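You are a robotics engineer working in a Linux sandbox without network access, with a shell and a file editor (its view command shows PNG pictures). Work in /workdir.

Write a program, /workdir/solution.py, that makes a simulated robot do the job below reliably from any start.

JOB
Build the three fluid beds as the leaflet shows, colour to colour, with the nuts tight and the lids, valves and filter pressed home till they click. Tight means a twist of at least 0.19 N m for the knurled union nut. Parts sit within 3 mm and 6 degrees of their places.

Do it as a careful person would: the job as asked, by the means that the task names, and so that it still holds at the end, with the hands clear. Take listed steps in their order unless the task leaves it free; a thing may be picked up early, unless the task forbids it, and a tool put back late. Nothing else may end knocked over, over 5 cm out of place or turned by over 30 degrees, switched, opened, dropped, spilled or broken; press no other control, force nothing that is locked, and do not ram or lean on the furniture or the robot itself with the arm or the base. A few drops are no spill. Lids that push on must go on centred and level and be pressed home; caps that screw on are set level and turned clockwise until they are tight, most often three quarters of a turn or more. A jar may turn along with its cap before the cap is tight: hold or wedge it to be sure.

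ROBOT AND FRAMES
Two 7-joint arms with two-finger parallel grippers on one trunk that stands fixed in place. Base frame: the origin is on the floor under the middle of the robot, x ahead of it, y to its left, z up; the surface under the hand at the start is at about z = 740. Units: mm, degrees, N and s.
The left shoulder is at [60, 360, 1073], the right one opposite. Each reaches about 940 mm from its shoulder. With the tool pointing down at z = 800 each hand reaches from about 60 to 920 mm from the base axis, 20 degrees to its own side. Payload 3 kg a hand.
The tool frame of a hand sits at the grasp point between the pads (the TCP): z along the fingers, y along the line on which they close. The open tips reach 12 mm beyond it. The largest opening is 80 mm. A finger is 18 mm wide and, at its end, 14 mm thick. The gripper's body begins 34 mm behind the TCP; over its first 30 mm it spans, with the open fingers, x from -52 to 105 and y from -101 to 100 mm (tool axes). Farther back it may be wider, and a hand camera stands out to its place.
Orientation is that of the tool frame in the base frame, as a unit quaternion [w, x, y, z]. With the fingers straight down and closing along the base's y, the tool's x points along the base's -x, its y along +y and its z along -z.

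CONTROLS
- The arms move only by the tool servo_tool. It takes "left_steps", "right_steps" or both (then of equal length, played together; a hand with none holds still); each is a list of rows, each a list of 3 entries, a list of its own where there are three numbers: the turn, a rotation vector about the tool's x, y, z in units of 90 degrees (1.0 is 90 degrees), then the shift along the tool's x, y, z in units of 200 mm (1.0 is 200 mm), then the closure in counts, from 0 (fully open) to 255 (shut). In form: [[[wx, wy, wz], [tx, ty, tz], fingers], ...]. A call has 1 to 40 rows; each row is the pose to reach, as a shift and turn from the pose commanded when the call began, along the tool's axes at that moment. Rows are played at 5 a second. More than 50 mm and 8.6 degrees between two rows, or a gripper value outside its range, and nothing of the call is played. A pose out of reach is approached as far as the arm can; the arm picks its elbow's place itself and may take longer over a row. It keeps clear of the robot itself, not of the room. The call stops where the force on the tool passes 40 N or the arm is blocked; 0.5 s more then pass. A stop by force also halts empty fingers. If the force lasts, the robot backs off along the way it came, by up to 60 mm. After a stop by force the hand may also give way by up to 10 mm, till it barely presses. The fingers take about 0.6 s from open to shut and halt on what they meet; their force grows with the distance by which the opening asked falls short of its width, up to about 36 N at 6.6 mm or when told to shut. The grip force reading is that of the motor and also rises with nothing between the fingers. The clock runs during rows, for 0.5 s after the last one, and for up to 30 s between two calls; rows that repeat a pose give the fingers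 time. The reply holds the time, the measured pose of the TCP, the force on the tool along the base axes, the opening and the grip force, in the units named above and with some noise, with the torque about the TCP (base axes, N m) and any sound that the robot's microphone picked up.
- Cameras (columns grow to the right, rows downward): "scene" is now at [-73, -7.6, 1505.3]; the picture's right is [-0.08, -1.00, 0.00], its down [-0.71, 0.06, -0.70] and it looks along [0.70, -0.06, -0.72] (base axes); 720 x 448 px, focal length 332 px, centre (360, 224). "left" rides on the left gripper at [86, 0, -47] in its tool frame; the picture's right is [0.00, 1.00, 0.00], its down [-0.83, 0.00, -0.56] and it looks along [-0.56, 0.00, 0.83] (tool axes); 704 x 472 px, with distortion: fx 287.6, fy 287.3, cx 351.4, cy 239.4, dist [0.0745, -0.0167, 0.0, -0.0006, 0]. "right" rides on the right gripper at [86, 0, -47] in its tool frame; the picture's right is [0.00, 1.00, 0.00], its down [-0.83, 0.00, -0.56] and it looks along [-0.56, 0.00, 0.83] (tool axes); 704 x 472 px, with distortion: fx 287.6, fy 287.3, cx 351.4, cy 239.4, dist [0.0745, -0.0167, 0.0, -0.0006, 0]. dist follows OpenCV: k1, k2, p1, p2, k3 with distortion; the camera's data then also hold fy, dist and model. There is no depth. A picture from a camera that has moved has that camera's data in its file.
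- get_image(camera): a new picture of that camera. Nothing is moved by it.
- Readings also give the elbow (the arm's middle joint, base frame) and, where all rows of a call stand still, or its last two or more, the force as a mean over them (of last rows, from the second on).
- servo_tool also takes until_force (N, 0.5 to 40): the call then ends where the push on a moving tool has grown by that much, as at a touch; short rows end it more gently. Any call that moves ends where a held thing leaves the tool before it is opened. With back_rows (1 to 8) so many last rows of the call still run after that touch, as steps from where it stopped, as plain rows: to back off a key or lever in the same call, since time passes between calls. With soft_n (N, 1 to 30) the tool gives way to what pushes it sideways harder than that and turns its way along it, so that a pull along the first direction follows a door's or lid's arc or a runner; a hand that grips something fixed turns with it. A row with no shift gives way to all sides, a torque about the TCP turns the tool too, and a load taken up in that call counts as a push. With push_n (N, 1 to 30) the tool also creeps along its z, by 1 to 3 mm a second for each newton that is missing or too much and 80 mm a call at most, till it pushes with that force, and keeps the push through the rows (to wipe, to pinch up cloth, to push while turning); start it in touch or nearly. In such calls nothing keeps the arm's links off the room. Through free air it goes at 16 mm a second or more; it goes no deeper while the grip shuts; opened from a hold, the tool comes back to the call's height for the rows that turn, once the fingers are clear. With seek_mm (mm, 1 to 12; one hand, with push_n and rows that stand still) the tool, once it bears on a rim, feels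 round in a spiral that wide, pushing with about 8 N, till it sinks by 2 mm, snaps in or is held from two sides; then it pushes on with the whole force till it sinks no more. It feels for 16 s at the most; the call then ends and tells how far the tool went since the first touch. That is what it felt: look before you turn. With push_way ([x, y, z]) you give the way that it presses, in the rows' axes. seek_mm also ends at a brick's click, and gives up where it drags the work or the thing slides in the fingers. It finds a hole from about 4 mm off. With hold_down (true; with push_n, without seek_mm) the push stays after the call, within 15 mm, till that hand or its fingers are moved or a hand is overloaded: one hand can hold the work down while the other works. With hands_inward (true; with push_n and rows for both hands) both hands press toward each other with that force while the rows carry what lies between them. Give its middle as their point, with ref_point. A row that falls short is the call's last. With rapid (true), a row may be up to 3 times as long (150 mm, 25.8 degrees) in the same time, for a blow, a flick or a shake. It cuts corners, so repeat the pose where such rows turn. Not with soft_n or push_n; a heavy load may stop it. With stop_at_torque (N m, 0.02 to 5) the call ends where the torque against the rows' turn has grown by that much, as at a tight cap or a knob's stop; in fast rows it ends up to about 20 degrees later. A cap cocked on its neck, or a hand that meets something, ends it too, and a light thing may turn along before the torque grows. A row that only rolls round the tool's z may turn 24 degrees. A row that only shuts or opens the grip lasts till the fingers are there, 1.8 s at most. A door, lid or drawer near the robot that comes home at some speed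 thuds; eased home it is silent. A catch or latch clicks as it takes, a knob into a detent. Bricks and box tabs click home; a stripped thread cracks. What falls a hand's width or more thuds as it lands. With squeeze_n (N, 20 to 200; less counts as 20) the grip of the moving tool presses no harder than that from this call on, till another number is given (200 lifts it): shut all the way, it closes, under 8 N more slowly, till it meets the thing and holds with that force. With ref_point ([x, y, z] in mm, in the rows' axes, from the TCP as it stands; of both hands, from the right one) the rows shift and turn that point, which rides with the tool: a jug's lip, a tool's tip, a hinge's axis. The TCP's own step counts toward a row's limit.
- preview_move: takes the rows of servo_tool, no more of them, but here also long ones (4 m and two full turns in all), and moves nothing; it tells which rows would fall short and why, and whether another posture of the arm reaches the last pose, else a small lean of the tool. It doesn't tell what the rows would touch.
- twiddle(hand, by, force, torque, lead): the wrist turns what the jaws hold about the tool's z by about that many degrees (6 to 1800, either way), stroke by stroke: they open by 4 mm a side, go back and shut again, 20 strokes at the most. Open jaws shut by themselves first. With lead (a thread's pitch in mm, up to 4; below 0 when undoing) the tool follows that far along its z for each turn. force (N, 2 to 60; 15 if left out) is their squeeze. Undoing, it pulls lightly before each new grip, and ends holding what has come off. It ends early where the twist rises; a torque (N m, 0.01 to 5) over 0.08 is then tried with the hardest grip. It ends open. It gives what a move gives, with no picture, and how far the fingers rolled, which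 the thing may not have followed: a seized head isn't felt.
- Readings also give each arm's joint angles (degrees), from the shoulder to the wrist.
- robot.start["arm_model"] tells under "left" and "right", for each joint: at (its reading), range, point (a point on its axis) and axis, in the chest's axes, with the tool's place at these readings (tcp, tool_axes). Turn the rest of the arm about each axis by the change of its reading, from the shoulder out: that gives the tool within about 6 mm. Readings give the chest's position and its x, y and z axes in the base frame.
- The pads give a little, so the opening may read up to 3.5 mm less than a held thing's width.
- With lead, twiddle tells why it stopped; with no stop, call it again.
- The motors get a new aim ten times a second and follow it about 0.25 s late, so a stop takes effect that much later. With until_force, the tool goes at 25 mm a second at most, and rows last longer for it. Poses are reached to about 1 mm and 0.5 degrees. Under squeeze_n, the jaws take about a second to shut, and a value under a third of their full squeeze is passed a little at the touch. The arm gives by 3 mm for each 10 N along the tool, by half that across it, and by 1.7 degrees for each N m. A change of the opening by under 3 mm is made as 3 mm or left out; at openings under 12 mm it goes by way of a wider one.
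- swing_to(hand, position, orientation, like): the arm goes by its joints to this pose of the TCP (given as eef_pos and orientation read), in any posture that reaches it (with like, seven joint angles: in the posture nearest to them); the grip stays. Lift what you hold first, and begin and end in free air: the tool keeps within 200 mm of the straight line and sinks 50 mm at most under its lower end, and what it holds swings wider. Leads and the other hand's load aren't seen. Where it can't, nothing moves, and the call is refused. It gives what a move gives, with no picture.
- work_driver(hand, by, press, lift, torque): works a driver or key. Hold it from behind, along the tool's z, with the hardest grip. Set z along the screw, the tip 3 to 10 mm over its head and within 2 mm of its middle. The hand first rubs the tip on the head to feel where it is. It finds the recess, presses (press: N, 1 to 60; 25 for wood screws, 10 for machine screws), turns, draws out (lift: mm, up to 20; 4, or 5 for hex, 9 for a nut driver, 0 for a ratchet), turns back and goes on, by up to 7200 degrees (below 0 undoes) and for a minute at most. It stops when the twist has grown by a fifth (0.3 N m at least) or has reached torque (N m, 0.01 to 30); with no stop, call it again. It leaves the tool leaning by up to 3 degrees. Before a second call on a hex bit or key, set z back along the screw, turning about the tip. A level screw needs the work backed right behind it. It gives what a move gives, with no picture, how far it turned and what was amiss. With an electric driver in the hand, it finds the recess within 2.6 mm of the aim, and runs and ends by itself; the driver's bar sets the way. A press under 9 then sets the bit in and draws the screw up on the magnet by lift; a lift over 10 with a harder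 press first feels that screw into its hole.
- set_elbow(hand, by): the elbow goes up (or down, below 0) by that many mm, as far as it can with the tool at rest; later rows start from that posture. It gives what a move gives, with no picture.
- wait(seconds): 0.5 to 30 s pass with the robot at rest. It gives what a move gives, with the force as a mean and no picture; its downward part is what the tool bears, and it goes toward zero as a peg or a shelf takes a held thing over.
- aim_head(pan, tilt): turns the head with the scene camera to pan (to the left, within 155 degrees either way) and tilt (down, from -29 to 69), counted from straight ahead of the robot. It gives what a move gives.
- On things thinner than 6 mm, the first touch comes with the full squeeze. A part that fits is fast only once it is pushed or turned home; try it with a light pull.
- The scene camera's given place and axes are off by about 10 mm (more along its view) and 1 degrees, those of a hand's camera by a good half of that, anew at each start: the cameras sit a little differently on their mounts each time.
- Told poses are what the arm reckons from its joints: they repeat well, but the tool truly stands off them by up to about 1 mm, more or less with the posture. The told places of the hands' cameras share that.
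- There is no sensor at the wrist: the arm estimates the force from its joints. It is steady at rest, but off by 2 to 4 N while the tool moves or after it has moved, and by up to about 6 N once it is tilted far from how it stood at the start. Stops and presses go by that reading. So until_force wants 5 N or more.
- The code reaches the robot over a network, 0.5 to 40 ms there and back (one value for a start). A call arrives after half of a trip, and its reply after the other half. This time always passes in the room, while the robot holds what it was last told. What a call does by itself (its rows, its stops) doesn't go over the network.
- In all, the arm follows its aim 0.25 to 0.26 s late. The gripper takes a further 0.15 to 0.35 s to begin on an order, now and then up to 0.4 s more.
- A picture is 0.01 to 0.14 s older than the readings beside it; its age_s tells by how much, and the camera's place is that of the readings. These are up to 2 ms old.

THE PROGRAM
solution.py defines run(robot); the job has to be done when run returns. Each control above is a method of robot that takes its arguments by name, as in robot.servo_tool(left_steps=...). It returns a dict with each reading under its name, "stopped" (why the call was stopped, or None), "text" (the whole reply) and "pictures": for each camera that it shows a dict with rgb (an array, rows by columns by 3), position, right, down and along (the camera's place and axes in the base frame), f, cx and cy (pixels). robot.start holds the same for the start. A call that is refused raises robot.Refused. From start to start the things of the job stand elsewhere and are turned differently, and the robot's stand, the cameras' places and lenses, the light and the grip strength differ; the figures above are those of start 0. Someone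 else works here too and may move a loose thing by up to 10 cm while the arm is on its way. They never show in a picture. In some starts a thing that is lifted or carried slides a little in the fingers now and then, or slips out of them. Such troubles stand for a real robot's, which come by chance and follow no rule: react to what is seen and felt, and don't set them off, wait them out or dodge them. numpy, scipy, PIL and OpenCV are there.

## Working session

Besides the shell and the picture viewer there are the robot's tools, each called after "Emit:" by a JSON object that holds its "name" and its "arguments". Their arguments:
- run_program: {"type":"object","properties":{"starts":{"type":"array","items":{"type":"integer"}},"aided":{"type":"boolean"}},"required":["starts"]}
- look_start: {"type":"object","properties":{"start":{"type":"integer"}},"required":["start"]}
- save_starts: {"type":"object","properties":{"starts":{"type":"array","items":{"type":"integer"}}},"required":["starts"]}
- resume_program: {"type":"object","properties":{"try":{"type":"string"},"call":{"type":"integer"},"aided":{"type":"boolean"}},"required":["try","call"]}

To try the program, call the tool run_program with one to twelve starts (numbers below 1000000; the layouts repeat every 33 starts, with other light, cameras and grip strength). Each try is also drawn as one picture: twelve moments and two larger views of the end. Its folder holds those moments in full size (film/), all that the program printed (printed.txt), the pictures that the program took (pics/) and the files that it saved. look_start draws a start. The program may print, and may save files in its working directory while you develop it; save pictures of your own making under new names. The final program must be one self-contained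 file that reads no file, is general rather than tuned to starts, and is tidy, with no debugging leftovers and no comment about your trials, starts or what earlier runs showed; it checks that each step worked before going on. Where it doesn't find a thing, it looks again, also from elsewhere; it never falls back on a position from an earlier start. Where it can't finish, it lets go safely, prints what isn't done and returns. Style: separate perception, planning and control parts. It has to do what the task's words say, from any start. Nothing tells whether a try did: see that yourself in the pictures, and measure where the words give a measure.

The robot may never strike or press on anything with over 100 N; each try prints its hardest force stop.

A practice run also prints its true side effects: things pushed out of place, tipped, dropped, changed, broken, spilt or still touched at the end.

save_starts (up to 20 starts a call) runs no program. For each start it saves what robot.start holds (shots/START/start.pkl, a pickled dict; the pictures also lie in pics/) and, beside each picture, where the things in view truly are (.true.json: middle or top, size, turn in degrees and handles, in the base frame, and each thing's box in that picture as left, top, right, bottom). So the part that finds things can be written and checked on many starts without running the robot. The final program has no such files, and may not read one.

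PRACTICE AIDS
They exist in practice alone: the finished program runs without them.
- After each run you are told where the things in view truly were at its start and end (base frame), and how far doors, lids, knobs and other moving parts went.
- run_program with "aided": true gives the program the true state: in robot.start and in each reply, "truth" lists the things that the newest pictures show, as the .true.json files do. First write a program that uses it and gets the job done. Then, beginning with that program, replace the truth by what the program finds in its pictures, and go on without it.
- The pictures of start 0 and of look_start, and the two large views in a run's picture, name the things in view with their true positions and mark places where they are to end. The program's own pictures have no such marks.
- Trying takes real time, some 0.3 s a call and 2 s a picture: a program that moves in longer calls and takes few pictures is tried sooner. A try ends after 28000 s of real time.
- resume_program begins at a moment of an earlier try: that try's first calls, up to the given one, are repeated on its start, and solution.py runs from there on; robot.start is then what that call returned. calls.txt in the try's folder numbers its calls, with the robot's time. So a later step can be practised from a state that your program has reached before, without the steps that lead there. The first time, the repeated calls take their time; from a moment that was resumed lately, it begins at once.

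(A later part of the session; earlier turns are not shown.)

```bash
cd /workdir; wc -l dev/src/*.py; cat runs/024_start2/log.txt | cut -c1-220 | tail -30
```

```text
   146 dev/src/a_head.py
    52 dev/src/b2_colour.py
   122 dev/src/b_view.py
   132 dev/src/c_body.py
   180 dev/src/d_manifold.py
   371 dev/src/e_parts.py
    92 dev/src/f_reach.py
   351 dev/src/g_plan.py
   138 dev/src/h_arm.py
   415 dev/src/i_job.py
   114 dev/src/zz_debug.py
  2113 total
 126    184    . servo l 2 [652.7 -21.2 866.6] F [ 0.1 -0.4 -0.7] Mz 0.07 w 57.1 q [ 16  43  20  89 -18  51  18] 
 127    187    . servo l 11 [656.5 266.8 800.2] F [-1.2 -0.1 -1.2] Mz 0.01 w 57.1 q [ -4  34  12 114 -13  32  17] 
 128    187    look x
 129    188    . servo l 1 [655.9 266.9 779.8] F [-0.5  0.1 -0.3] Mz 0.05 w 57.1 q [ -3  37  12 114 -13  30  17] STOP stopped in row 1 (left hand): the force on the tool passed its limit at 76 N (the readings are from af
 130    189    . servo l 5 [656.2 267.  929.6] F [-0.2  0.9 -0.7] Mz -0.06 w 57.1 q [ -6  20  15 115  -7  46  13] 
 131    192    . servo l 8 [ 400.5  437.6 1050.8] F [-1.   0.  -1.8] Mz -0.03 w 57.1 q [-16 -35   3 155   2  60 -14] 
 132    192    . swing l 0 [ 400.   439.8 1049.9] F [ 0.3 -0.4  0.1] Mz -0.06 w 57.1 q [-13 -35   0 155   0  60 -13] 
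```

```bash
cd /workdir/dev/src; cat a_head.py c_body.py
```

```text
"""Builds the three fluid beds of the leaflet with a two-armed robot.

The file has five parts: the kit's measures, perception (pictures to poses), planning (reach,
clearance, grasps, free spots), control (arm and jaws) and the job itself.
Units are mm, degrees and N; poses are in the base frame unless a name says otherwise.
"""
import re
from collections import Counter
from contextlib import suppress
from dataclasses import dataclass, field, replace
from functools import lru_cache, partial
from itertools import permutations, product

import cv2
import numpy as np
from scipy.ndimage import binary_opening, distance_transform_edt, gaussian_filter1d, maximum_filter
from scipy.spatial.transform import Rotation

# ======================================================================================
# The kit
# ======================================================================================

TABLE_Z = 740.0
BED_COLOURS = ("purple", "green", "orange")

# Manifold frame: origin on the plate's top under the middle socket, x away from the labels.
PLATE_X, PLATE_Y, PLATE_HEIGHT = (-84.2, 40.2), (-179.8, 140.0), 28.0
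SOCKET_Y = (95.0, 0.0, -95.0)
SOCKET_HEIGHT, COLLAR_RADIUS = 23.4, 35.9
VALVE_HOLES = [np.array([-64.0, y, 0.0]) for y in SOCKET_Y]
FILTER_HOLE = np.array([-34.0, -158.0, 0.0])
HOLES = [(hole, 4.6) for hole in VALVE_HOLES] + [(FILTER_HOLE, 6.1)]

# The wooden valve rack; its frame lies in the middle of its top.
RACK_X, RACK_Y, RACK_HEIGHT = (-26.5, 26.5), (-103.0, 103.0), 18.0
RACK_HOLE_Y = (77.5, 27.5, -22.5, -77.5)

# Every part is a stack of hollow cylinders along its axis, which points up when it is fitted:
# (from, to, inner radius, outer radius, colour). "own" stands for the colour of its bed.
SHAPES = {
    "disc": [(-5, 5, 0, 22.3, "cream")],
    "ring": [(-4, 4, 17.2, 22.4, "black")],
    "tube": [(-31, -27.5, 17, 22.4, "white"), (-27.5, -9, 17, 20.05, "white"),
             (-9, 17.5, 17, 20.05, "own"), (17.5, 31, 17, 20.05, "white")],
    "nut": [(-9.5, 6, 25.8, 29.5, "grey"), (6, 9.5, 20.7, 29.5, "grey")],
    "lid": [(-7.5, 3.5, 20.3, 23.5, "own"), (3.5, 7.5, 0, 23.5, "own")],
    "valve": [(-17.7, -8.7, 0, 4.1, "brass"), (-8.7, 2.6, 0, 7.2, "brass"),
              (2.6, 6, 0, 2.5, "brass"), (6, 18, 0, 8.6, "red")],
    "filter": [(-27.7, -18, 0, 5.8, "blue"), (-18, -10, 0, 12.8, "blue"), (-10, 8, 0, 12.2, "white"),
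               (8, 14.8, 0, 12.8, "blue"), (14.8, 27.7, 0, 3.2, "blue")],
    "socket": [(-SOCKET_HEIGHT, 0, 22.9, 25.6, "grey")],
}
BEVELS = {"disc": 1.2, "ring": 1.3, "tube": 0.6, "nut": 0.6, "lid": 1.1, "valve": 0.6}
KEY_COLOUR = {"disc": "cream", "ring": "black", "tube": "own", "nut": "grey", "lid": "own",
              "valve": "red", "filter": "blue"}
STUB_LENGTH = 9.3
LYING_SLOPE = {"valve": 6.5, "tube": -2.4}

# The leaflet's steps in their order. For each part, the height of its middle over the plate when it
# is home, and when it first meets the mouth that takes it.
HEIGHTS = {"disc": (8.0, 28.4), "ring": (17.0, 27.4), "tube": (52.0, 54.4), "nut": (23.7, 92.5),
           "lid": (79.5, 90.5), "valve": (9.3, 17.7), "filter": (18.8, 27.7)}
NUT_PITCH, NUT_TRAVEL = 3.0, 9.0
# The hand can't follow these parts all the way: it lets them go with its TCP at this height over the plate.
RELEASE_HEIGHT = {"disc": 36.2, "ring": 36.2, "nut": 52.0}

UP = np.array([0.0, 0.0, 1.0])


class Trouble(Exception):
    """A step did not work; it may be tried again."""


def unit(v):
    v = np.asarray(v, float)
    return v / np.maximum(np.linalg.norm(v, axis=-1, keepdims=True), 1e-9)


def turn(axis, degrees):
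    return Rotation.from_rotvec(unit(axis) * np.radians(degrees)).as_matrix()


def heading(v):
    return float(np.degrees(np.arctan2(v[1], v[0])))


def direction(azimuth, elevation=0.0):
    a, e = np.radians([azimuth, elevation])
    return np.array([np.cos(a) * np.cos(e), np.sin(a) * np.cos(e), np.sin(e)])


def wrap(degrees):
    return (degrees + 180.0) % 360.0 - 180.0


def angle_between(a, b):
    return float(np.degrees(np.arccos(np.clip(np.dot(a, b), -1, 1))))


def flat_distance(a, b):
    return float(np.hypot(a[0] - b[0], a[1] - b[1]))


def at_height(point, z):
    return np.array([point[0], point[1], z], float)


def grid_points(xs, ys, zs):
    return np.array(list(product(xs, ys, zs)), float)


def corner_distance(a, b):
    """Signed distance to a solid, from the distances beyond two of its faces that meet squarely."""
    return np.hypot(np.maximum(a, 0), np.maximum(b, 0)) + np.minimum(np.maximum(a, b), 0)


@dataclass
class Frame:
    """A level frame, such as the manifold's."""
    origin: np.ndarray
    yaw: float

    def to_base(self, points):
        return np.asarray(points, float) @ turn(UP, self.yaw).T + self.origin

    def from_base(self, points):
        return (np.asarray(points, float) - self.origin) @ turn(UP, self.yaw)


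@dataclass(eq=False)
class Block:
    """A box on the table, with its frame on its top."""
    frame: Frame
    x: tuple
    y: tuple

    def beyond(self, points):
        """How far points lie outside it, seen from above."""
        local = self.frame.from_base(points)
        dx, dy = (np.abs(local[..., i] - np.mean(ends)) - np.ptp(ends) / 2
                  for i, ends in enumerate((self.x, self.y)))
        return corner_distance(dx, dy)

    def distance(self, points):
        return corner_distance(self.beyond(points), points[..., 2] - self.frame.origin[2])

@dataclass(eq=False)
class Body:
    """A part and its pose."""
    kind: str
    centre: np.ndarray
    axis: np.ndarray = field(default_factory=UP.copy)
    colour: str = ""

    def __str__(self):
        return f"{self.colour} {self.kind}".strip()

    @property
    def layers(self):
        return SHAPES[self.kind]

    @property
    def radius(self):
        return max(layer[3] for layer in self.layers)

    @property
    def tilt(self):
        return angle_between(self.axis, UP)

    @property
    def top(self):
        return self.centre[2] + self.extent(UP)

    @property
    def foot(self):
        return self.centre[2] - self.extent(-UP)

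    def paint(self, colour):
        return self.colour if colour == "own" else colour

    def extent(self, way):
        """How far it reaches from its centre in this direction."""
        along = float(way @ self.axis)
        across = np.sqrt(max(1 - along ** 2, 0))
        return max(max(start * along, end * along) + outer * across for start, end, _, outer, _ in self.layers)

    def resting_on(self, floor):
        return replace(self, centre=at_height(self.centre, floor + self.extent(-UP)))

    def carried(self, position, rotation):
        """From the frame of a tool at this pose to the base frame."""
        return replace(self, centre=rotation @ self.centre + position, axis=rotation @ self.axis)

    def held_by(self, position, rotation):
        return self.carried(-rotation.T @ position, rotation.T)

    def girth(self, start, end):
        return 2 * max(layer[3] for layer in self.layers if layer[1] > start and layer[0] < end)

    def rim_points(self):
        u, v = self.across()
        outward = circle(np.zeros(3), 1.0, 12)[0][:, :2] @ np.array([u, v])
        return np.vstack([self.centre + along * self.axis + layer[3] * outward
                          for layer in self.layers for along in layer[:2]])

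    def across(self):
        first = unit(np.cross(self.axis, np.eye(3)[np.abs(self.axis).argmin()]))
        return first, np.cross(self.axis, first)

    def distance(self, points):
        """Signed distance of points to the part, with its bore taken as filled."""
        local = points - self.centre
        along = local @ self.axis
        radial = np.sqrt(np.maximum((local ** 2).sum(-1) - along ** 2, 0))
        return np.min([corner_distance(radial - outer, np.maximum(start - along, along - end))
                       for start, end, _, outer, _ in self.layers], 0)

    def hits(self, eye, rays):
        """For each ray, how far it goes to the part (inf if it misses) and the layer met (-1 in the bore)."""
        local = eye - self.centre
        height, climb = local @ self.axis, rays @ self.axis + 1e-9
        square = np.maximum(1 - climb ** 2, 1e-9)
        nearest = (height * climb - rays @ local) / square
        miss = local @ local - height ** 2 - square * nearest ** 2
        depth, layer = np.full(climb.shape, np.inf), np.full(climb.shape, -1)
        for index, (start, end, inner, outer, _) in enumerate(self.layers):
            ends = (start - height) / climb, (end - height) / climb
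            wall, bore = (np.sqrt(np.maximum(r ** 2 - miss, 0) / square) for r in (outer - 0.05, inner))
            enter = np.maximum(np.minimum(*ends), nearest - wall)
            in_bore = np.abs(enter - nearest) < bore
            enter = np.where(in_bore, nearest + bore, enter)
            first = (enter < np.minimum(np.maximum(*ends), nearest + wall)) & (enter < depth)
            depth, layer = np.where(first, enter, depth), np.where(first, np.where(in_bore, -1, index), layer)
        return depth, layer

    def hides(self, points, eye):
        return self.hits(eye, unit(points - eye))[0] < np.linalg.norm(points - eye, axis=-1) - 0.8

    def outline(self, eye, spacing=2.0):
        """Points on the edges that show from the eye, and the edges' directions there."""
        u, v = self.across()
        bevel, first, last = BEVELS.get(self.kind, 0.0), self.layers[0], self.layers[-1]
        rims = {(first[0], first[2], 0), (first[0], first[3], bevel), (last[1], last[2], 0), (last[1], last[3], bevel)}
        rims |= {(below[1], layer[3], 0) for below, above in zip(self.layers, self.layers[1:])
                 if below[3:] != above[3:] for layer in (below, above)}
        points, tangents, insets = [], [], []
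        for along, radius, inset in sorted(rims):
            angles = np.linspace(0, 2 * np.pi, int(2 * np.pi * radius / spacing), endpoint=False)[:, None]
            outward = np.cos(angles) * u + np.sin(angles) * v
            points.append(self.centre + along * self.axis + radius * outward)
            tangents.append(np.cross(self.axis, outward))
            sight = eye - points[-1]
            steep = np.abs(sight @ self.axis) > np.abs((sight * outward).sum(1))
            insets.append(inset * np.where(steep[:, None], np.sign(along) * self.axis, outward))
        sideways = np.cross(self.axis, eye - self.centre)
        away = np.linalg.norm(sideways)
        for start, end, _, radius, _ in self.layers:
            if away > radius + 1:
                share = radius / away
                spine = self.centre + np.arange(start + 0.7, end - 0.5, spacing)[:, None] * self.axis
                for side in (1, -1):
                    outward = side * np.sqrt(1 - share ** 2) * sideways + share * np.cross(sideways, self.axis)
                    points.append(spine + share * outward)
                    tangents.append(np.tile(self.axis, (len(spine), 1)))
                    insets.append(np.zeros_like(spine))
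        points, tangents, insets = np.vstack(points), np.vstack(tangents), np.vstack(insets)
        shown = ~self.hides(points, eye)
        return (points - insets)[shown], tangents[shown]


def plan_seats(colours):
    """Every part in its finished place, in the manifold's frame and the leaflet's order."""
    seats = []
    for kind, (home, _) in HEIGHTS.items():
        places = {"valve": VALVE_HOLES, "filter": [FILTER_HOLE]}.get(kind, [(0, y) for y in SOCKET_Y])
        seats += [Body(kind, at_height(place, home), colour=colour if KEY_COLOUR[kind] == "own" else "")
                  for place, colour in zip(places, colours)]
    return seats
```

```bash
cd /workdir/dev/src; cat f_reach.py g_plan.py
```

```text
# ======================================================================================
# Planning: reach
# ======================================================================================

TOOL_DOWN = np.diag([-1.0, 1.0, -1.0])


def tool_rotation(yaw=0.0, lean=0.0):
    """Fingers down and closing level. A positive lean lowers the camera's side of the hand."""
    return turn(UP, yaw) @ turn([0, 1, 0], -lean) @ TOOL_DOWN


def tool_yaw(rotation):
    return heading(rotation[:, 1]) - 90.0


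class Reach:
    """One arm's kinematics."""

    WRIST_BEHIND, WRIST_ASIDE = 207.0, 88.0
    STRETCH = (300.0, 712.0)
    ROLL = (-192.0, 80.0)

    def __init__(self, start, side):
        model, chest = start["arm_model"][side], np.array(start["chest position"], float)
        self.sign = 1.0 if side == "left" else -1.0
        self.rest = np.array(model["at"], float)
        self.low, self.high = np.array(model["range"], float).T
        self.points, self.axes = np.array(model["point"]) + chest, unit(model["axis"])
        self.tcp, self.tool = np.array(model["tcp"]) + chest, np.array(model["tool_axes"]).T
        self.shoulder = self.points[0]

    def roll(self, position, yaw):
        """About the last joint's angle at this yaw."""
        return wrap(self.sign * (yaw - heading(position - self.shoulder)) + 45.0) - 45.0

    def unwound_yaw(self, position, rotation):
        """The yaw, counted so that a steady change of it never passes the last joint's stop."""
        return heading(position - self.shoulder) + self.sign * self.roll(position, tool_yaw(rotation))

    def stretch(self, position, rotation):
        along = rotation[:, 2]
        arm = position - self.WRIST_BEHIND * along - self.shoulder
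        return float(np.linalg.norm(arm - self.WRIST_ASIDE * unit(arm - along * (arm @ along))))

    def allows(self, position, rotation, spare=0.0):
        return (self.STRETCH[0] + spare < self.stretch(position, rotation) < self.STRETCH[1] - spare
                and self.ROLL[0] + spare / 2 < self.roll(position, tool_yaw(rotation)) < self.ROLL[1] - spare / 2)

    def between(self, start, end, pace, spin):
        """Poses from `start` on to `end`, at most `pace` mm and `spin` degrees apart."""
        (p0, r0), (p1, r1) = start, end
        yaw0, yaw1 = self.unwound_yaw(p0, r0), self.unwound_yaw(p1, r1)
        lean0 = turn(UP, -yaw0) @ r0
        change = Rotation.from_matrix(turn(UP, -yaw1) @ r1 @ lean0.T).as_rotvec()
        angle = np.hypot(yaw1 - yaw0, np.degrees(np.linalg.norm(change)))
        count = max(1, int(np.ceil(max(np.linalg.norm(p1 - p0) / pace, angle / spin))))
        return [(p0 + (p1 - p0) * s,
                 turn(UP, yaw0 + (yaw1 - yaw0) * s) @ Rotation.from_rotvec(change * s).as_matrix() @ lean0)
                for s in np.arange(1, count + 1) / count]

    def forward(self, joints):
        steps = Rotation.from_rotvec(self.axes * np.radians(joints - self.rest)[:, None]).as_matrix()
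        rotation, shift = np.eye(3), np.zeros(3)
        points, axes = np.zeros((7, 3)), np.zeros((7, 3))
        for i in range(7):
            points[i], axes[i] = rotation @ self.points[i] + shift, rotation @ self.axes[i]
            rotation = rotation @ steps[i]
            shift = points[i] - rotation @ self.points[i]
        return rotation @ self.tcp + shift, rotation @ self.tool, points, axes

    def posture(self, position, rotation, seed=None):
        """Joint angles for a pose, elbow high and far from the stops, and the least margin left."""
        if seed is None:
            seed = [-self.sign * heading(position - self.shoulder), 30, 0, 100, 0, 45,
                    self.roll(position, tool_yaw(rotation))]
        joints = np.array(seed, float)
        for remaining in range(70, 0, -1):
            tcp, tool, points, axes = self.forward(joints)
            error = np.r_[position - tcp, 200 * Rotation.from_matrix(rotation @ tool.T).as_rotvec()]
            jacobian = np.vstack([np.cross(axes, tcp - points).T, 200 * axes.T])
            step = np.degrees(jacobian.T @ np.linalg.solve(jacobian @ jacobian.T + 100 * np.eye(6), error))
            if remaining > 5:
                wish = 30 * (np.exp((self.low - joints) / 20) - np.exp((joints - self.high) / 20))
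                wish[[2, 4]] -= 0.1 * joints[[2, 4]]
                free = np.linalg.svd(jacobian)[2][-1]
                step += free * np.clip(free @ wish, -6, 6)
            joints += step * min(1.0, 15 / max(np.abs(step).max(), 1e-9))
        margin = float(np.minimum(joints - self.low, self.high - joints).min())
        return joints, (margin if np.linalg.norm(error) < 2 else -90.0)


# ======================================================================================
# Planning: clearance, grasps, free spots and routes
# ======================================================================================

HAND_BODY = np.vstack(
    [grid_points([-18, 0, 18], np.linspace(-102, 102, 21), [-34, -58, -83, -108]),
     grid_points([-52, -42, -32], [-16, 0, 16], [-45, -62, -80]),
     grid_points([-25, 0, 25], [-90, -68], [-115, -155])]
    + [grid_points([x], [-13, 0, 13], [z]) for x, z in
       [(35, -85), (55, -75), (73, -61), (85, -55), (97, -49), (103, -58), (109, -68), (90, -82)]]
    + [circle(np.array([0, 0, z]), radius, 12)[0] for z, radius in [(-110, 45), (-150, 50), (-200, 65), (-250, 65)]])

# The fingertips' height over the foot of a standing part, and where along a lying part they may take it.
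TIP_HEIGHT = {"disc": 5.5, "ring": 4.5, "tube": 40.0, "nut": 12.0, "lid": 8.0, "valve": 25.0, "filter": 30.0}
RING_GRIP = 43.8  # The soft ring is held by a set opening, so that it stays round.
STATIONS = {"valve": (12, 16, 8, -3, -7), "filter": (4, -4, 12, -12, 17, -20)}

# Leans of the hand: to stand a valve or the filter up, to get at an awkward part, to tip one over.
RAISING_LEAN, AWKWARD_LEANS, TIPPING_LEANS = -47.0, (0, 10, -15, 20, 30, -30, 42, -47), (-50, -45, 40, 45)

# A fitted tube keeps the palm off its nut, so the pads' corners take the nut from the side, just short of its axis.
PAD_CORNER, NUT_SHORTFALL, NUT_GRIP_HEIGHT = np.array([-9.0, 0.0, 12.0]), 4.0, 28.0


@lru_cache(maxsize=200)
def hand_points(opening):
    depths, *outline = np.array(FINGER_SECTIONS, float)[::-1].T
    fingers = []
    for z, side in product((12, 7, 2, -5, -14, -24), (1, -1)):
        half, inner, outer = (np.interp(z, depths, values) for values in outline)
        fingers.append(grid_points(np.linspace(-half, half, 5), side * (opening / 2 + np.linspace(inner, outer, 4)), [z]))
    return np.vstack(fingers + [HAND_BODY])


def hand_at(position, rotation, opening):
    return hand_points(round(opening)) @ rotation.T + position


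def clearance(points, solids, enough=20.0):
    for solid in solids:
        if not isinstance(solid, Body) or ((points - solid.centre) ** 2).sum(1).min() < (40 + enough) ** 2:
            enough = min(enough, float(solid.distance(points).min()))
    return enough


def view_pose(target, distance, yaw, lean):
    rotation = tool_rotation(yaw, lean)
    return target - rotation @ (CAMERA_PLACE + distance * CAMERA_SIGHT), rotation


def centred(held):
    """How a part sits in the tool's frame once the pads have closed on it."""
    axis = held.axis if abs(held.axis[1]) > 0.7 else unit(held.axis * [1, 0, 1])
    return replace(held, centre=held.centre * [1, 0, 1], axis=axis)


def by_cost(grasps, like):
    """Grasps from best to worst, in favour of those turned like the given rotation."""
    return sorted(grasps, key=lambda g: g.cost - (0 if like is None else np.trace(like.T @ g.rotation) > 2.97))


def lean_for(held, elevation):
    """The lean of the hand that brings a held part's axis nearest to this elevation, and what is left."""
    leans = np.radians(np.arange(-50, 50.1, 0.25))
    heights = -held.axis[0] * np.sin(leans) - held.axis[2] * np.cos(leans)
    misses = np.abs(np.degrees(np.arcsin(np.clip(heights, -1, 1))) - elevation)
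    best = np.argmin(misses + 10 * np.abs(leans))
    return float(np.degrees(leans[best])), float(misses[best])


def holding_pose(held, centre, yaw, elevation=90.0):
    """The tool's pose that puts a held part's middle at `centre`."""
    rotation = tool_rotation(yaw, lean_for(held, elevation)[0])
    return centre - rotation @ held.centre, rotation


def fitting_pose(held, seat, frame, yaw):
    """The tool's pose when it has brought a held part as far into its seat as it can."""
    position, rotation = holding_pose(held, frame.to_base(seat.centre), yaw)
    return at_height(position, max(position[2], frame.origin[2] + RELEASE_HEIGHT.get(seat.kind, 0))), rotation


def resting_pose(held, spot, yaw, elevation):
    """The tool's pose that puts a held part on this spot of the table, or as near it as the fingers allow."""
    part = held.carried(*holding_pose(held, spot, yaw, elevation)).resting_on(spot[2])
    position, rotation = holding_pose(held, part.centre, yaw, elevation)
    return position + max(spot[2] + 1 - hand_at(position, rotation, 70)[:, 2].min(), 0) * UP, rotation


def likeliest_offset(misses, yaw):
    """Where to try next for a seat that was missed at these offsets. The camera errs most along its sight."""
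    offsets = grid_points(np.arange(-5, 5.1, 0.25), np.arange(-3, 3.1, 0.25), [0])
    chance = 1 / (1 + (offsets[:, 0] / 2) ** 2 + offsets[:, 1] ** 2) ** 2
    offsets = offsets @ turn(UP, yaw).T
    for miss in misses:
        chance *= 1 - 0.8 * np.exp(-(np.linalg.norm(offsets - miss * [1, 1, 0], axis=1) / 1.05) ** 4)
    return offsets[chance.argmax()]


def resting_elevation(part):
    """How a part is to be put down. An overturned one is righted by way of its side."""
    if part.kind in STATIONS:
        return LYING_SLOPE.get(part.kind, 0.0)
    return 90.0 if part.tilt < 135 else 0.0


def grip_lines(part):
    """Ways to take a part: yaw, place of the fingertips, width between the pads, room needed, drawback."""
    for yaw in np.arange(0, 360, 15) + (heading(part.axis) if part.tilt > 5 else 0):
        skew = abs(direction(yaw + 90) @ part.axis)
        if abs(part.axis[2]) > 0.8:
            along = (TIP_HEIGHT[part.kind] if part.axis[2] > 0 else 3) - part.layers[-1][1]
            tips = part.centre + along * part.axis * np.sign(part.axis[2])
            width = part.girth(along, 99) if part.axis[2] > 0 else 2 * part.radius
            if skew < 0.1:
                yield yaw, tips, width, width, 0.0
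        elif skew < 0.52:
            for rank, station in enumerate(STATIONS.get(part.kind, (0, 15) if part.kind == "tube" else (0,))):
                width = part.girth(station - 8, station + 8)
                for depth, drawback in ((min(width / 2 - 1.8, 11), 0), (3.5, 2)):
                    yield (yaw, part.centre + station * part.axis - depth * UP, width, width + 20 * skew,
                           drawback + 0.6 * rank + 10 * skew)
        elif skew > 0.95 and part.kind in STATIONS:
            length = part.layers[-1][1] - part.layers[0][0]
            for shift in (0, 2, -2, 4, -4, 6, -6):
                yield (yaw, at_height(part.centre + shift * direction(yaw), part.foot + 2), length, length + 2,
                       2.5 + 0.3 * abs(shift) + 60 * (1 - skew))


@dataclass
class Grasp:
    side: str
    position: np.ndarray
    rotation: np.ndarray
    width: float
    opening: float
    held: Body
    cost: float


@dataclass
class Strokes:
    """How a hand turns a nut: from the first yaw to the last, again and again."""
    side: str
    axis_point: np.ndarray
    lean: float
    first: float
    last: float

    def pose(self, yaw):
        rotation = tool_rotation(yaw, self.lean)
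        return self.axis_point - NUT_SHORTFALL * direction(yaw) - rotation @ (PAD_CORNER + [0, 0.8, 0]), rotation

    def arc(self, start, end, shift=np.zeros(3), sink=0.0):
        shares = np.linspace(0, 1, int(np.ceil(abs(end - start) / 6)) + 1)[1:]
        poses = [self.pose(start + (end - start) * share) for share in shares]
        return [(position + shift - sink * share * UP, rotation) for (position, rotation), share in zip(poses, shares)]


class Planner:
    def __init__(self, bench, reaches):
        self.bench, self.reaches = bench, reaches

    def solids(self, side, but=None):
        return self.bench.fixtures(side) + [part for part in self.bench.loose if part is not but]

    def comfortable(self, side, position, rotation, margin=8.0):
        reach = self.reaches[side]
        return (reach.allows(position, rotation) and reach.sign * position[1] > -260
                and (rotation[2, 2] < -0.9 or reach.posture(position, rotation)[1] > margin))

    def grasps(self, part, side, leans, solids, room=1.3, drawbacks=99.0):
        """The grasps by one arm that keep clear of these solids."""
        reach, table, found = self.reaches[side], self.bench.manifold(side).table, []
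        if clearance(part.rim_points() + 8 * UP, [s for s in solids if s in self.bench.loose]) < -1:
            return []
        for (yaw, tips, width, span, drawback), lean in product(list(grip_lines(part)), leans):
            rotation, edge = tool_rotation(yaw, lean), 9 * np.clip(lean / 40, -1, 1)
            position = tips - rotation @ [edge, 0, 12]
            position[2] += max(table + 1.5 - (position + rotation @ [9 * np.sign(lean), 0, 12])[2], 0)
            if drawback > drawbacks or not reach.allows(position, rotation):
                continue
            held = centred(part.held_by(position, rotation))
            for gap in (6, 3):
                points = hand_at(position, rotation, span + 2 * gap)
                free = clearance(points, solids, 6.0)
                if free > room and points[-len(HAND_BODY):, 2].min() > table + 6 and clearance(points, [part]) > 1:
                    cost = (drawback + 0.05 * abs(lean) + 0.01 * abs(reach.roll(position, yaw) + 20)
                            + 0.1 * max(reach.stretch(position, rotation) - 690, 0)
                            - 0.7 * free - 0.3 * gap - 0.004 * reach.sign * position[1])
                    found.append(Grasp(side, position, rotation, width, span + 2 * gap, held, cost))
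        return found

    def fitting_yaw(self, held, seat, side):
        """The yaw at which a hand can bring a held part into its seat, or None."""
        frame = self.bench.frames[side]
        centre = frame.to_base(seat.centre)
        solids = [s for s in self.solids(side) if not (isinstance(s, Body) and flat_distance(s.centre, centre) < 5)]
        for room, yaw in product((8, 3), (0, -20, 20, -45, 45, -70, -90)):
            yaw = frame.yaw + self.reaches[side].sign * yaw
            position, rotation = fitting_pose(held, seat, frame, yaw)
            if (clearance(hand_at(position, rotation, 2 * held.radius + 12), solids) > room
                    and self.comfortable(side, position, rotation)):
                return yaw
        return None

    def fitting_grasp(self, part, seat, sides, like=None, solids=None, margin=14.0):
        """A grasp from which the part can go straight into its seat, or None."""
        lean = 0.0 if part.tilt < 20 else RAISING_LEAN
        if lean and part.kind not in STATIONS:
            return None
        grasps = [grasp for side in sides for grasp in
                  self.grasps(part, side, [lean], solids or self.solids(side, part), drawbacks=0.5)]
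        for grasp in by_cost(grasps, like):
            if (lean_for(grasp.held, 90)[1] < 1
                    and self.comfortable(grasp.side, grasp.position, grasp.rotation, margin if like is None else 8)
                    and self.fitting_yaw(grasp.held, seat, grasp.side) is not None):
                return grasp
        return None

    def moving_grasp(self, part, sides, like=None, solids=None, room=1.3):
        """Any grasp from which the part can be put down as it should lie, or None."""
        elevation = resting_elevation(part)
        leans = TIPPING_LEANS if abs(90 - part.tilt - elevation) > 50 else AWKWARD_LEANS
        grasps = [grasp for side in sides
                  for grasp in self.grasps(part, side, leans, solids or self.solids(side, part), room)]
        for grasp in by_cost(grasps, like):
            if lean_for(grasp.held, elevation)[1] < 12 and self.comfortable(grasp.side, grasp.position, grasp.rotation):
                return grasp
        return None

    def free_spots(self, side):
        """Places on the table with room all round, away from the work; first those before the manifold."""
        bench = self.bench
        near = bench.frames[side].to_base([-190, 130 * self.reaches[side].sign, 0])
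        spots = Map(bench.low, bench.high, 20.0).points.reshape(-1, 3) + bench.manifold(side).table * UP
        room = np.min([solid.distance(spots + 5 * UP) for solid in self.solids(side)], 0)
        edge = bench.clutter.to_edge[bench.clutter.patch.index(spots)]
        cost = np.linalg.norm(spots - near, axis=1) - 3 * np.minimum(room, 80)
        good = (room > 45) & (edge > 90) & (bench.manifold().plate.beyond(spots) > 100)
        return spots[good][np.argsort(cost[good])]

    def resting_place(self, held, elevation, side):
        """The spot and yaw at which a hand can put a part down so that it is easy to take up again for fitting."""
        solids = self.solids(side)
        seats = [seat for seat in self.bench.open_seats() if (seat.kind, seat.colour) == (held.kind, held.colour)]
        kinds = list(HEIGHTS)
        lasting = self.bench.fixtures(side, self.bench.seats) + [
            part for part in self.bench.loose if kinds.index(part.kind) >= kinds.index(held.kind)]
        offset = heading(holding_pose(held, UP, 0, elevation)[1] @ held.axis) if elevation < 45 else 0
        for spot, course in product(self.free_spots(side)[:150], (0, -30, 30, -60, -90)):
            yaw = course * self.reaches[side].sign - offset
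            pose = resting_pose(held, spot, yaw, elevation)
            if not self.reaches[side].allows(*pose, 25) or clearance(hand_at(*pose, 70), solids) < 8:
                continue
            part = held.carried(*pose).resting_on(spot[2])
            upright = elevation > 45 or held.kind in STATIONS
            if self.comfortable(side, *pose) and (
                    self.fitting_grasp(part, seats[0], self.reaches, solids=lasting, margin=18) if upright
                    else self.moving_grasp(part, self.reaches, solids=solids)):
                return spot, yaw
        raise Trouble(f"there is no free place for the {held}")

    def blocker(self, part):
        """The loose part that is most in the way of taking this one, or None."""
        grasp = self.moving_grasp(part, self.reaches, solids=self.bench.fixtures(None))
        if grasp is None:
            return None
        points = np.vstack([hand_at(grasp.position, grasp.rotation, grasp.opening), part.rim_points() + 8 * UP])
        return self.nearest_loose(points, but=part)

    def nearest_loose(self, points, but=None):
        others = [part for part in self.bench.loose if part is not but and clearance(points, [part]) < 5]
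        return min(others, key=lambda part: clearance(points, [part]), default=None)

    def hemmed_in(self):
        """A loose part that no hand could take once the beds stand, or None."""
        beds = [seat for seat in self.bench.seats if seat.kind != "filter"]
        return next((part for part in self.bench.loose
                     if not self.moving_grasp(part, self.reaches, solids=self.bench.fixtures(None, beds), room=4)), None)

    def nut_strokes(self, nut, loose):
        """The longest strokes with which a hand can turn this nut among these loose parts."""
        options = []
        for side, lean in product(self.reaches, (50, 38)):
            frame = self.bench.frames[side]
            plan = Strokes(side, frame.to_base(at_height(nut.centre, NUT_GRIP_HEIGHT)), lean, frame.yaw, frame.yaw)
            solids = self.bench.fixtures(side, [body for body in self.bench.fitted if body is not nut]) + loose

            def possible(yaw):
                return clearance(hand_at(*plan.pose(yaw), 68), solids) > 4 and self.comfortable(side, *plan.pose(yaw))

            if possible(frame.yaw):
                for step in (8, 4, 2, 1, 0.5):
                    while plan.first - frame.yaw < 32 and possible(plan.first + step):
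                        plan.first += step
                    while frame.yaw - plan.last < 32 and possible(plan.last - step):
                        plan.last -= step
            options.append(plan)
        return max(options, key=lambda plan: min(plan.first - plan.last, 30)
                   + 0.01 * self.reaches[plan.side].sign * plan.axis_point[1])

    def nut_blocker(self, nut):
        plan = self.nut_strokes(nut, [])
        yaw = self.bench.frames[plan.side].yaw
        part = self.nearest_loose(np.vstack([hand_at(*pose, 68) for pose in plan.arc(yaw + 14, yaw - 8)]))
        if part is None:
            raise Trouble("no hand can get at a nut")
        return part

    def tamping_pose(self, part, opening, side):
        """The tool's pose with its fingertips on a part's top, one of them on its high side."""
        solids = [s for s in self.solids(side) if not (isinstance(s, Body) and flat_distance(s.centre, part.centre) < 9)]
        across = heading(part.axis) + 90 if part.tilt > 4 else 0.0
        for lean, spin in product((0, 15, 25), (0, 180, 30, -30, 150, -150, 60, -60, 90, -90)):
            rotation = tool_rotation(across + spin, lean)
            position = at_height(part.centre, part.top) - rotation @ (PAD_CORNER if lean else [0, 0, 12])
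            if clearance(hand_at(position - 5 * UP, rotation, opening), solids) > 4 and self.comfortable(side, position, rotation):
                return position, rotation
        raise Trouble(f"the {part} can't be pressed")

    def overlook(self, side, target, distance, yaw, lean):
        """A pose, as near to the wish as may be, from which the hand's camera looks down on a point."""
        solids = self.solids(side)
        for more, extra, spin in product((0, 15, -15, 30, -30, 45, -55), (0, 50, 110), (0, 45, -45, 90, -90, 180)):
            position, rotation = view_pose(target, distance + extra, yaw + spin, np.clip(lean + more, -50, 50))
            if self.comfortable(side, position, rotation) and clearance(hand_at(position, rotation, 80), solids) > 15:
                return position, rotation
        raise Trouble("a place on the table can't be looked at")

    def route(self, side, start, goal, opening, held):
        """Waypoints that go up, across as low as is safe, and down."""
        reach, solids = self.reaches[side], self.solids(side)
        cloud = np.vstack([hand_points(round(opening))] + ([held.rim_points()] if held else []))
        (p0, r0), (p1, r1) = start, goal

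        def safe(position, rotation):
            points = cloud @ rotation.T + position
            room = min(12.0, 1 + 0.2 * min(flat_distance(position, p0), flat_distance(position, p1)))
            return (reach.allows(position, rotation, -3) and points[:, 2].min() > TABLE_Z + 12
                    and clearance(points, solids) > room and clearance(points - 10 * UP, solids) > 0)

        for back, lift in product((0, 60, 140, 240), (0, 20, 40, 60, 85, 115, 160, 220)):
            height = max(p0[2], p1[2]) + lift
            stops = [(at_height(p0, height), r0), (at_height(p1, height), r1)]
            if back:
                front = max(p0[0], p1[0]) - back
                stops[1:1] = [(np.minimum(position, [front, np.inf, np.inf]), rotation) for position, rotation in stops]
            if all(safe(*pose) for a, b in zip(stops, stops[1:]) for pose in reach.between(a, b, 15, 8)):
                return stops + [goal]
        raise Trouble(f"there is no free way for the {side} hand")
```

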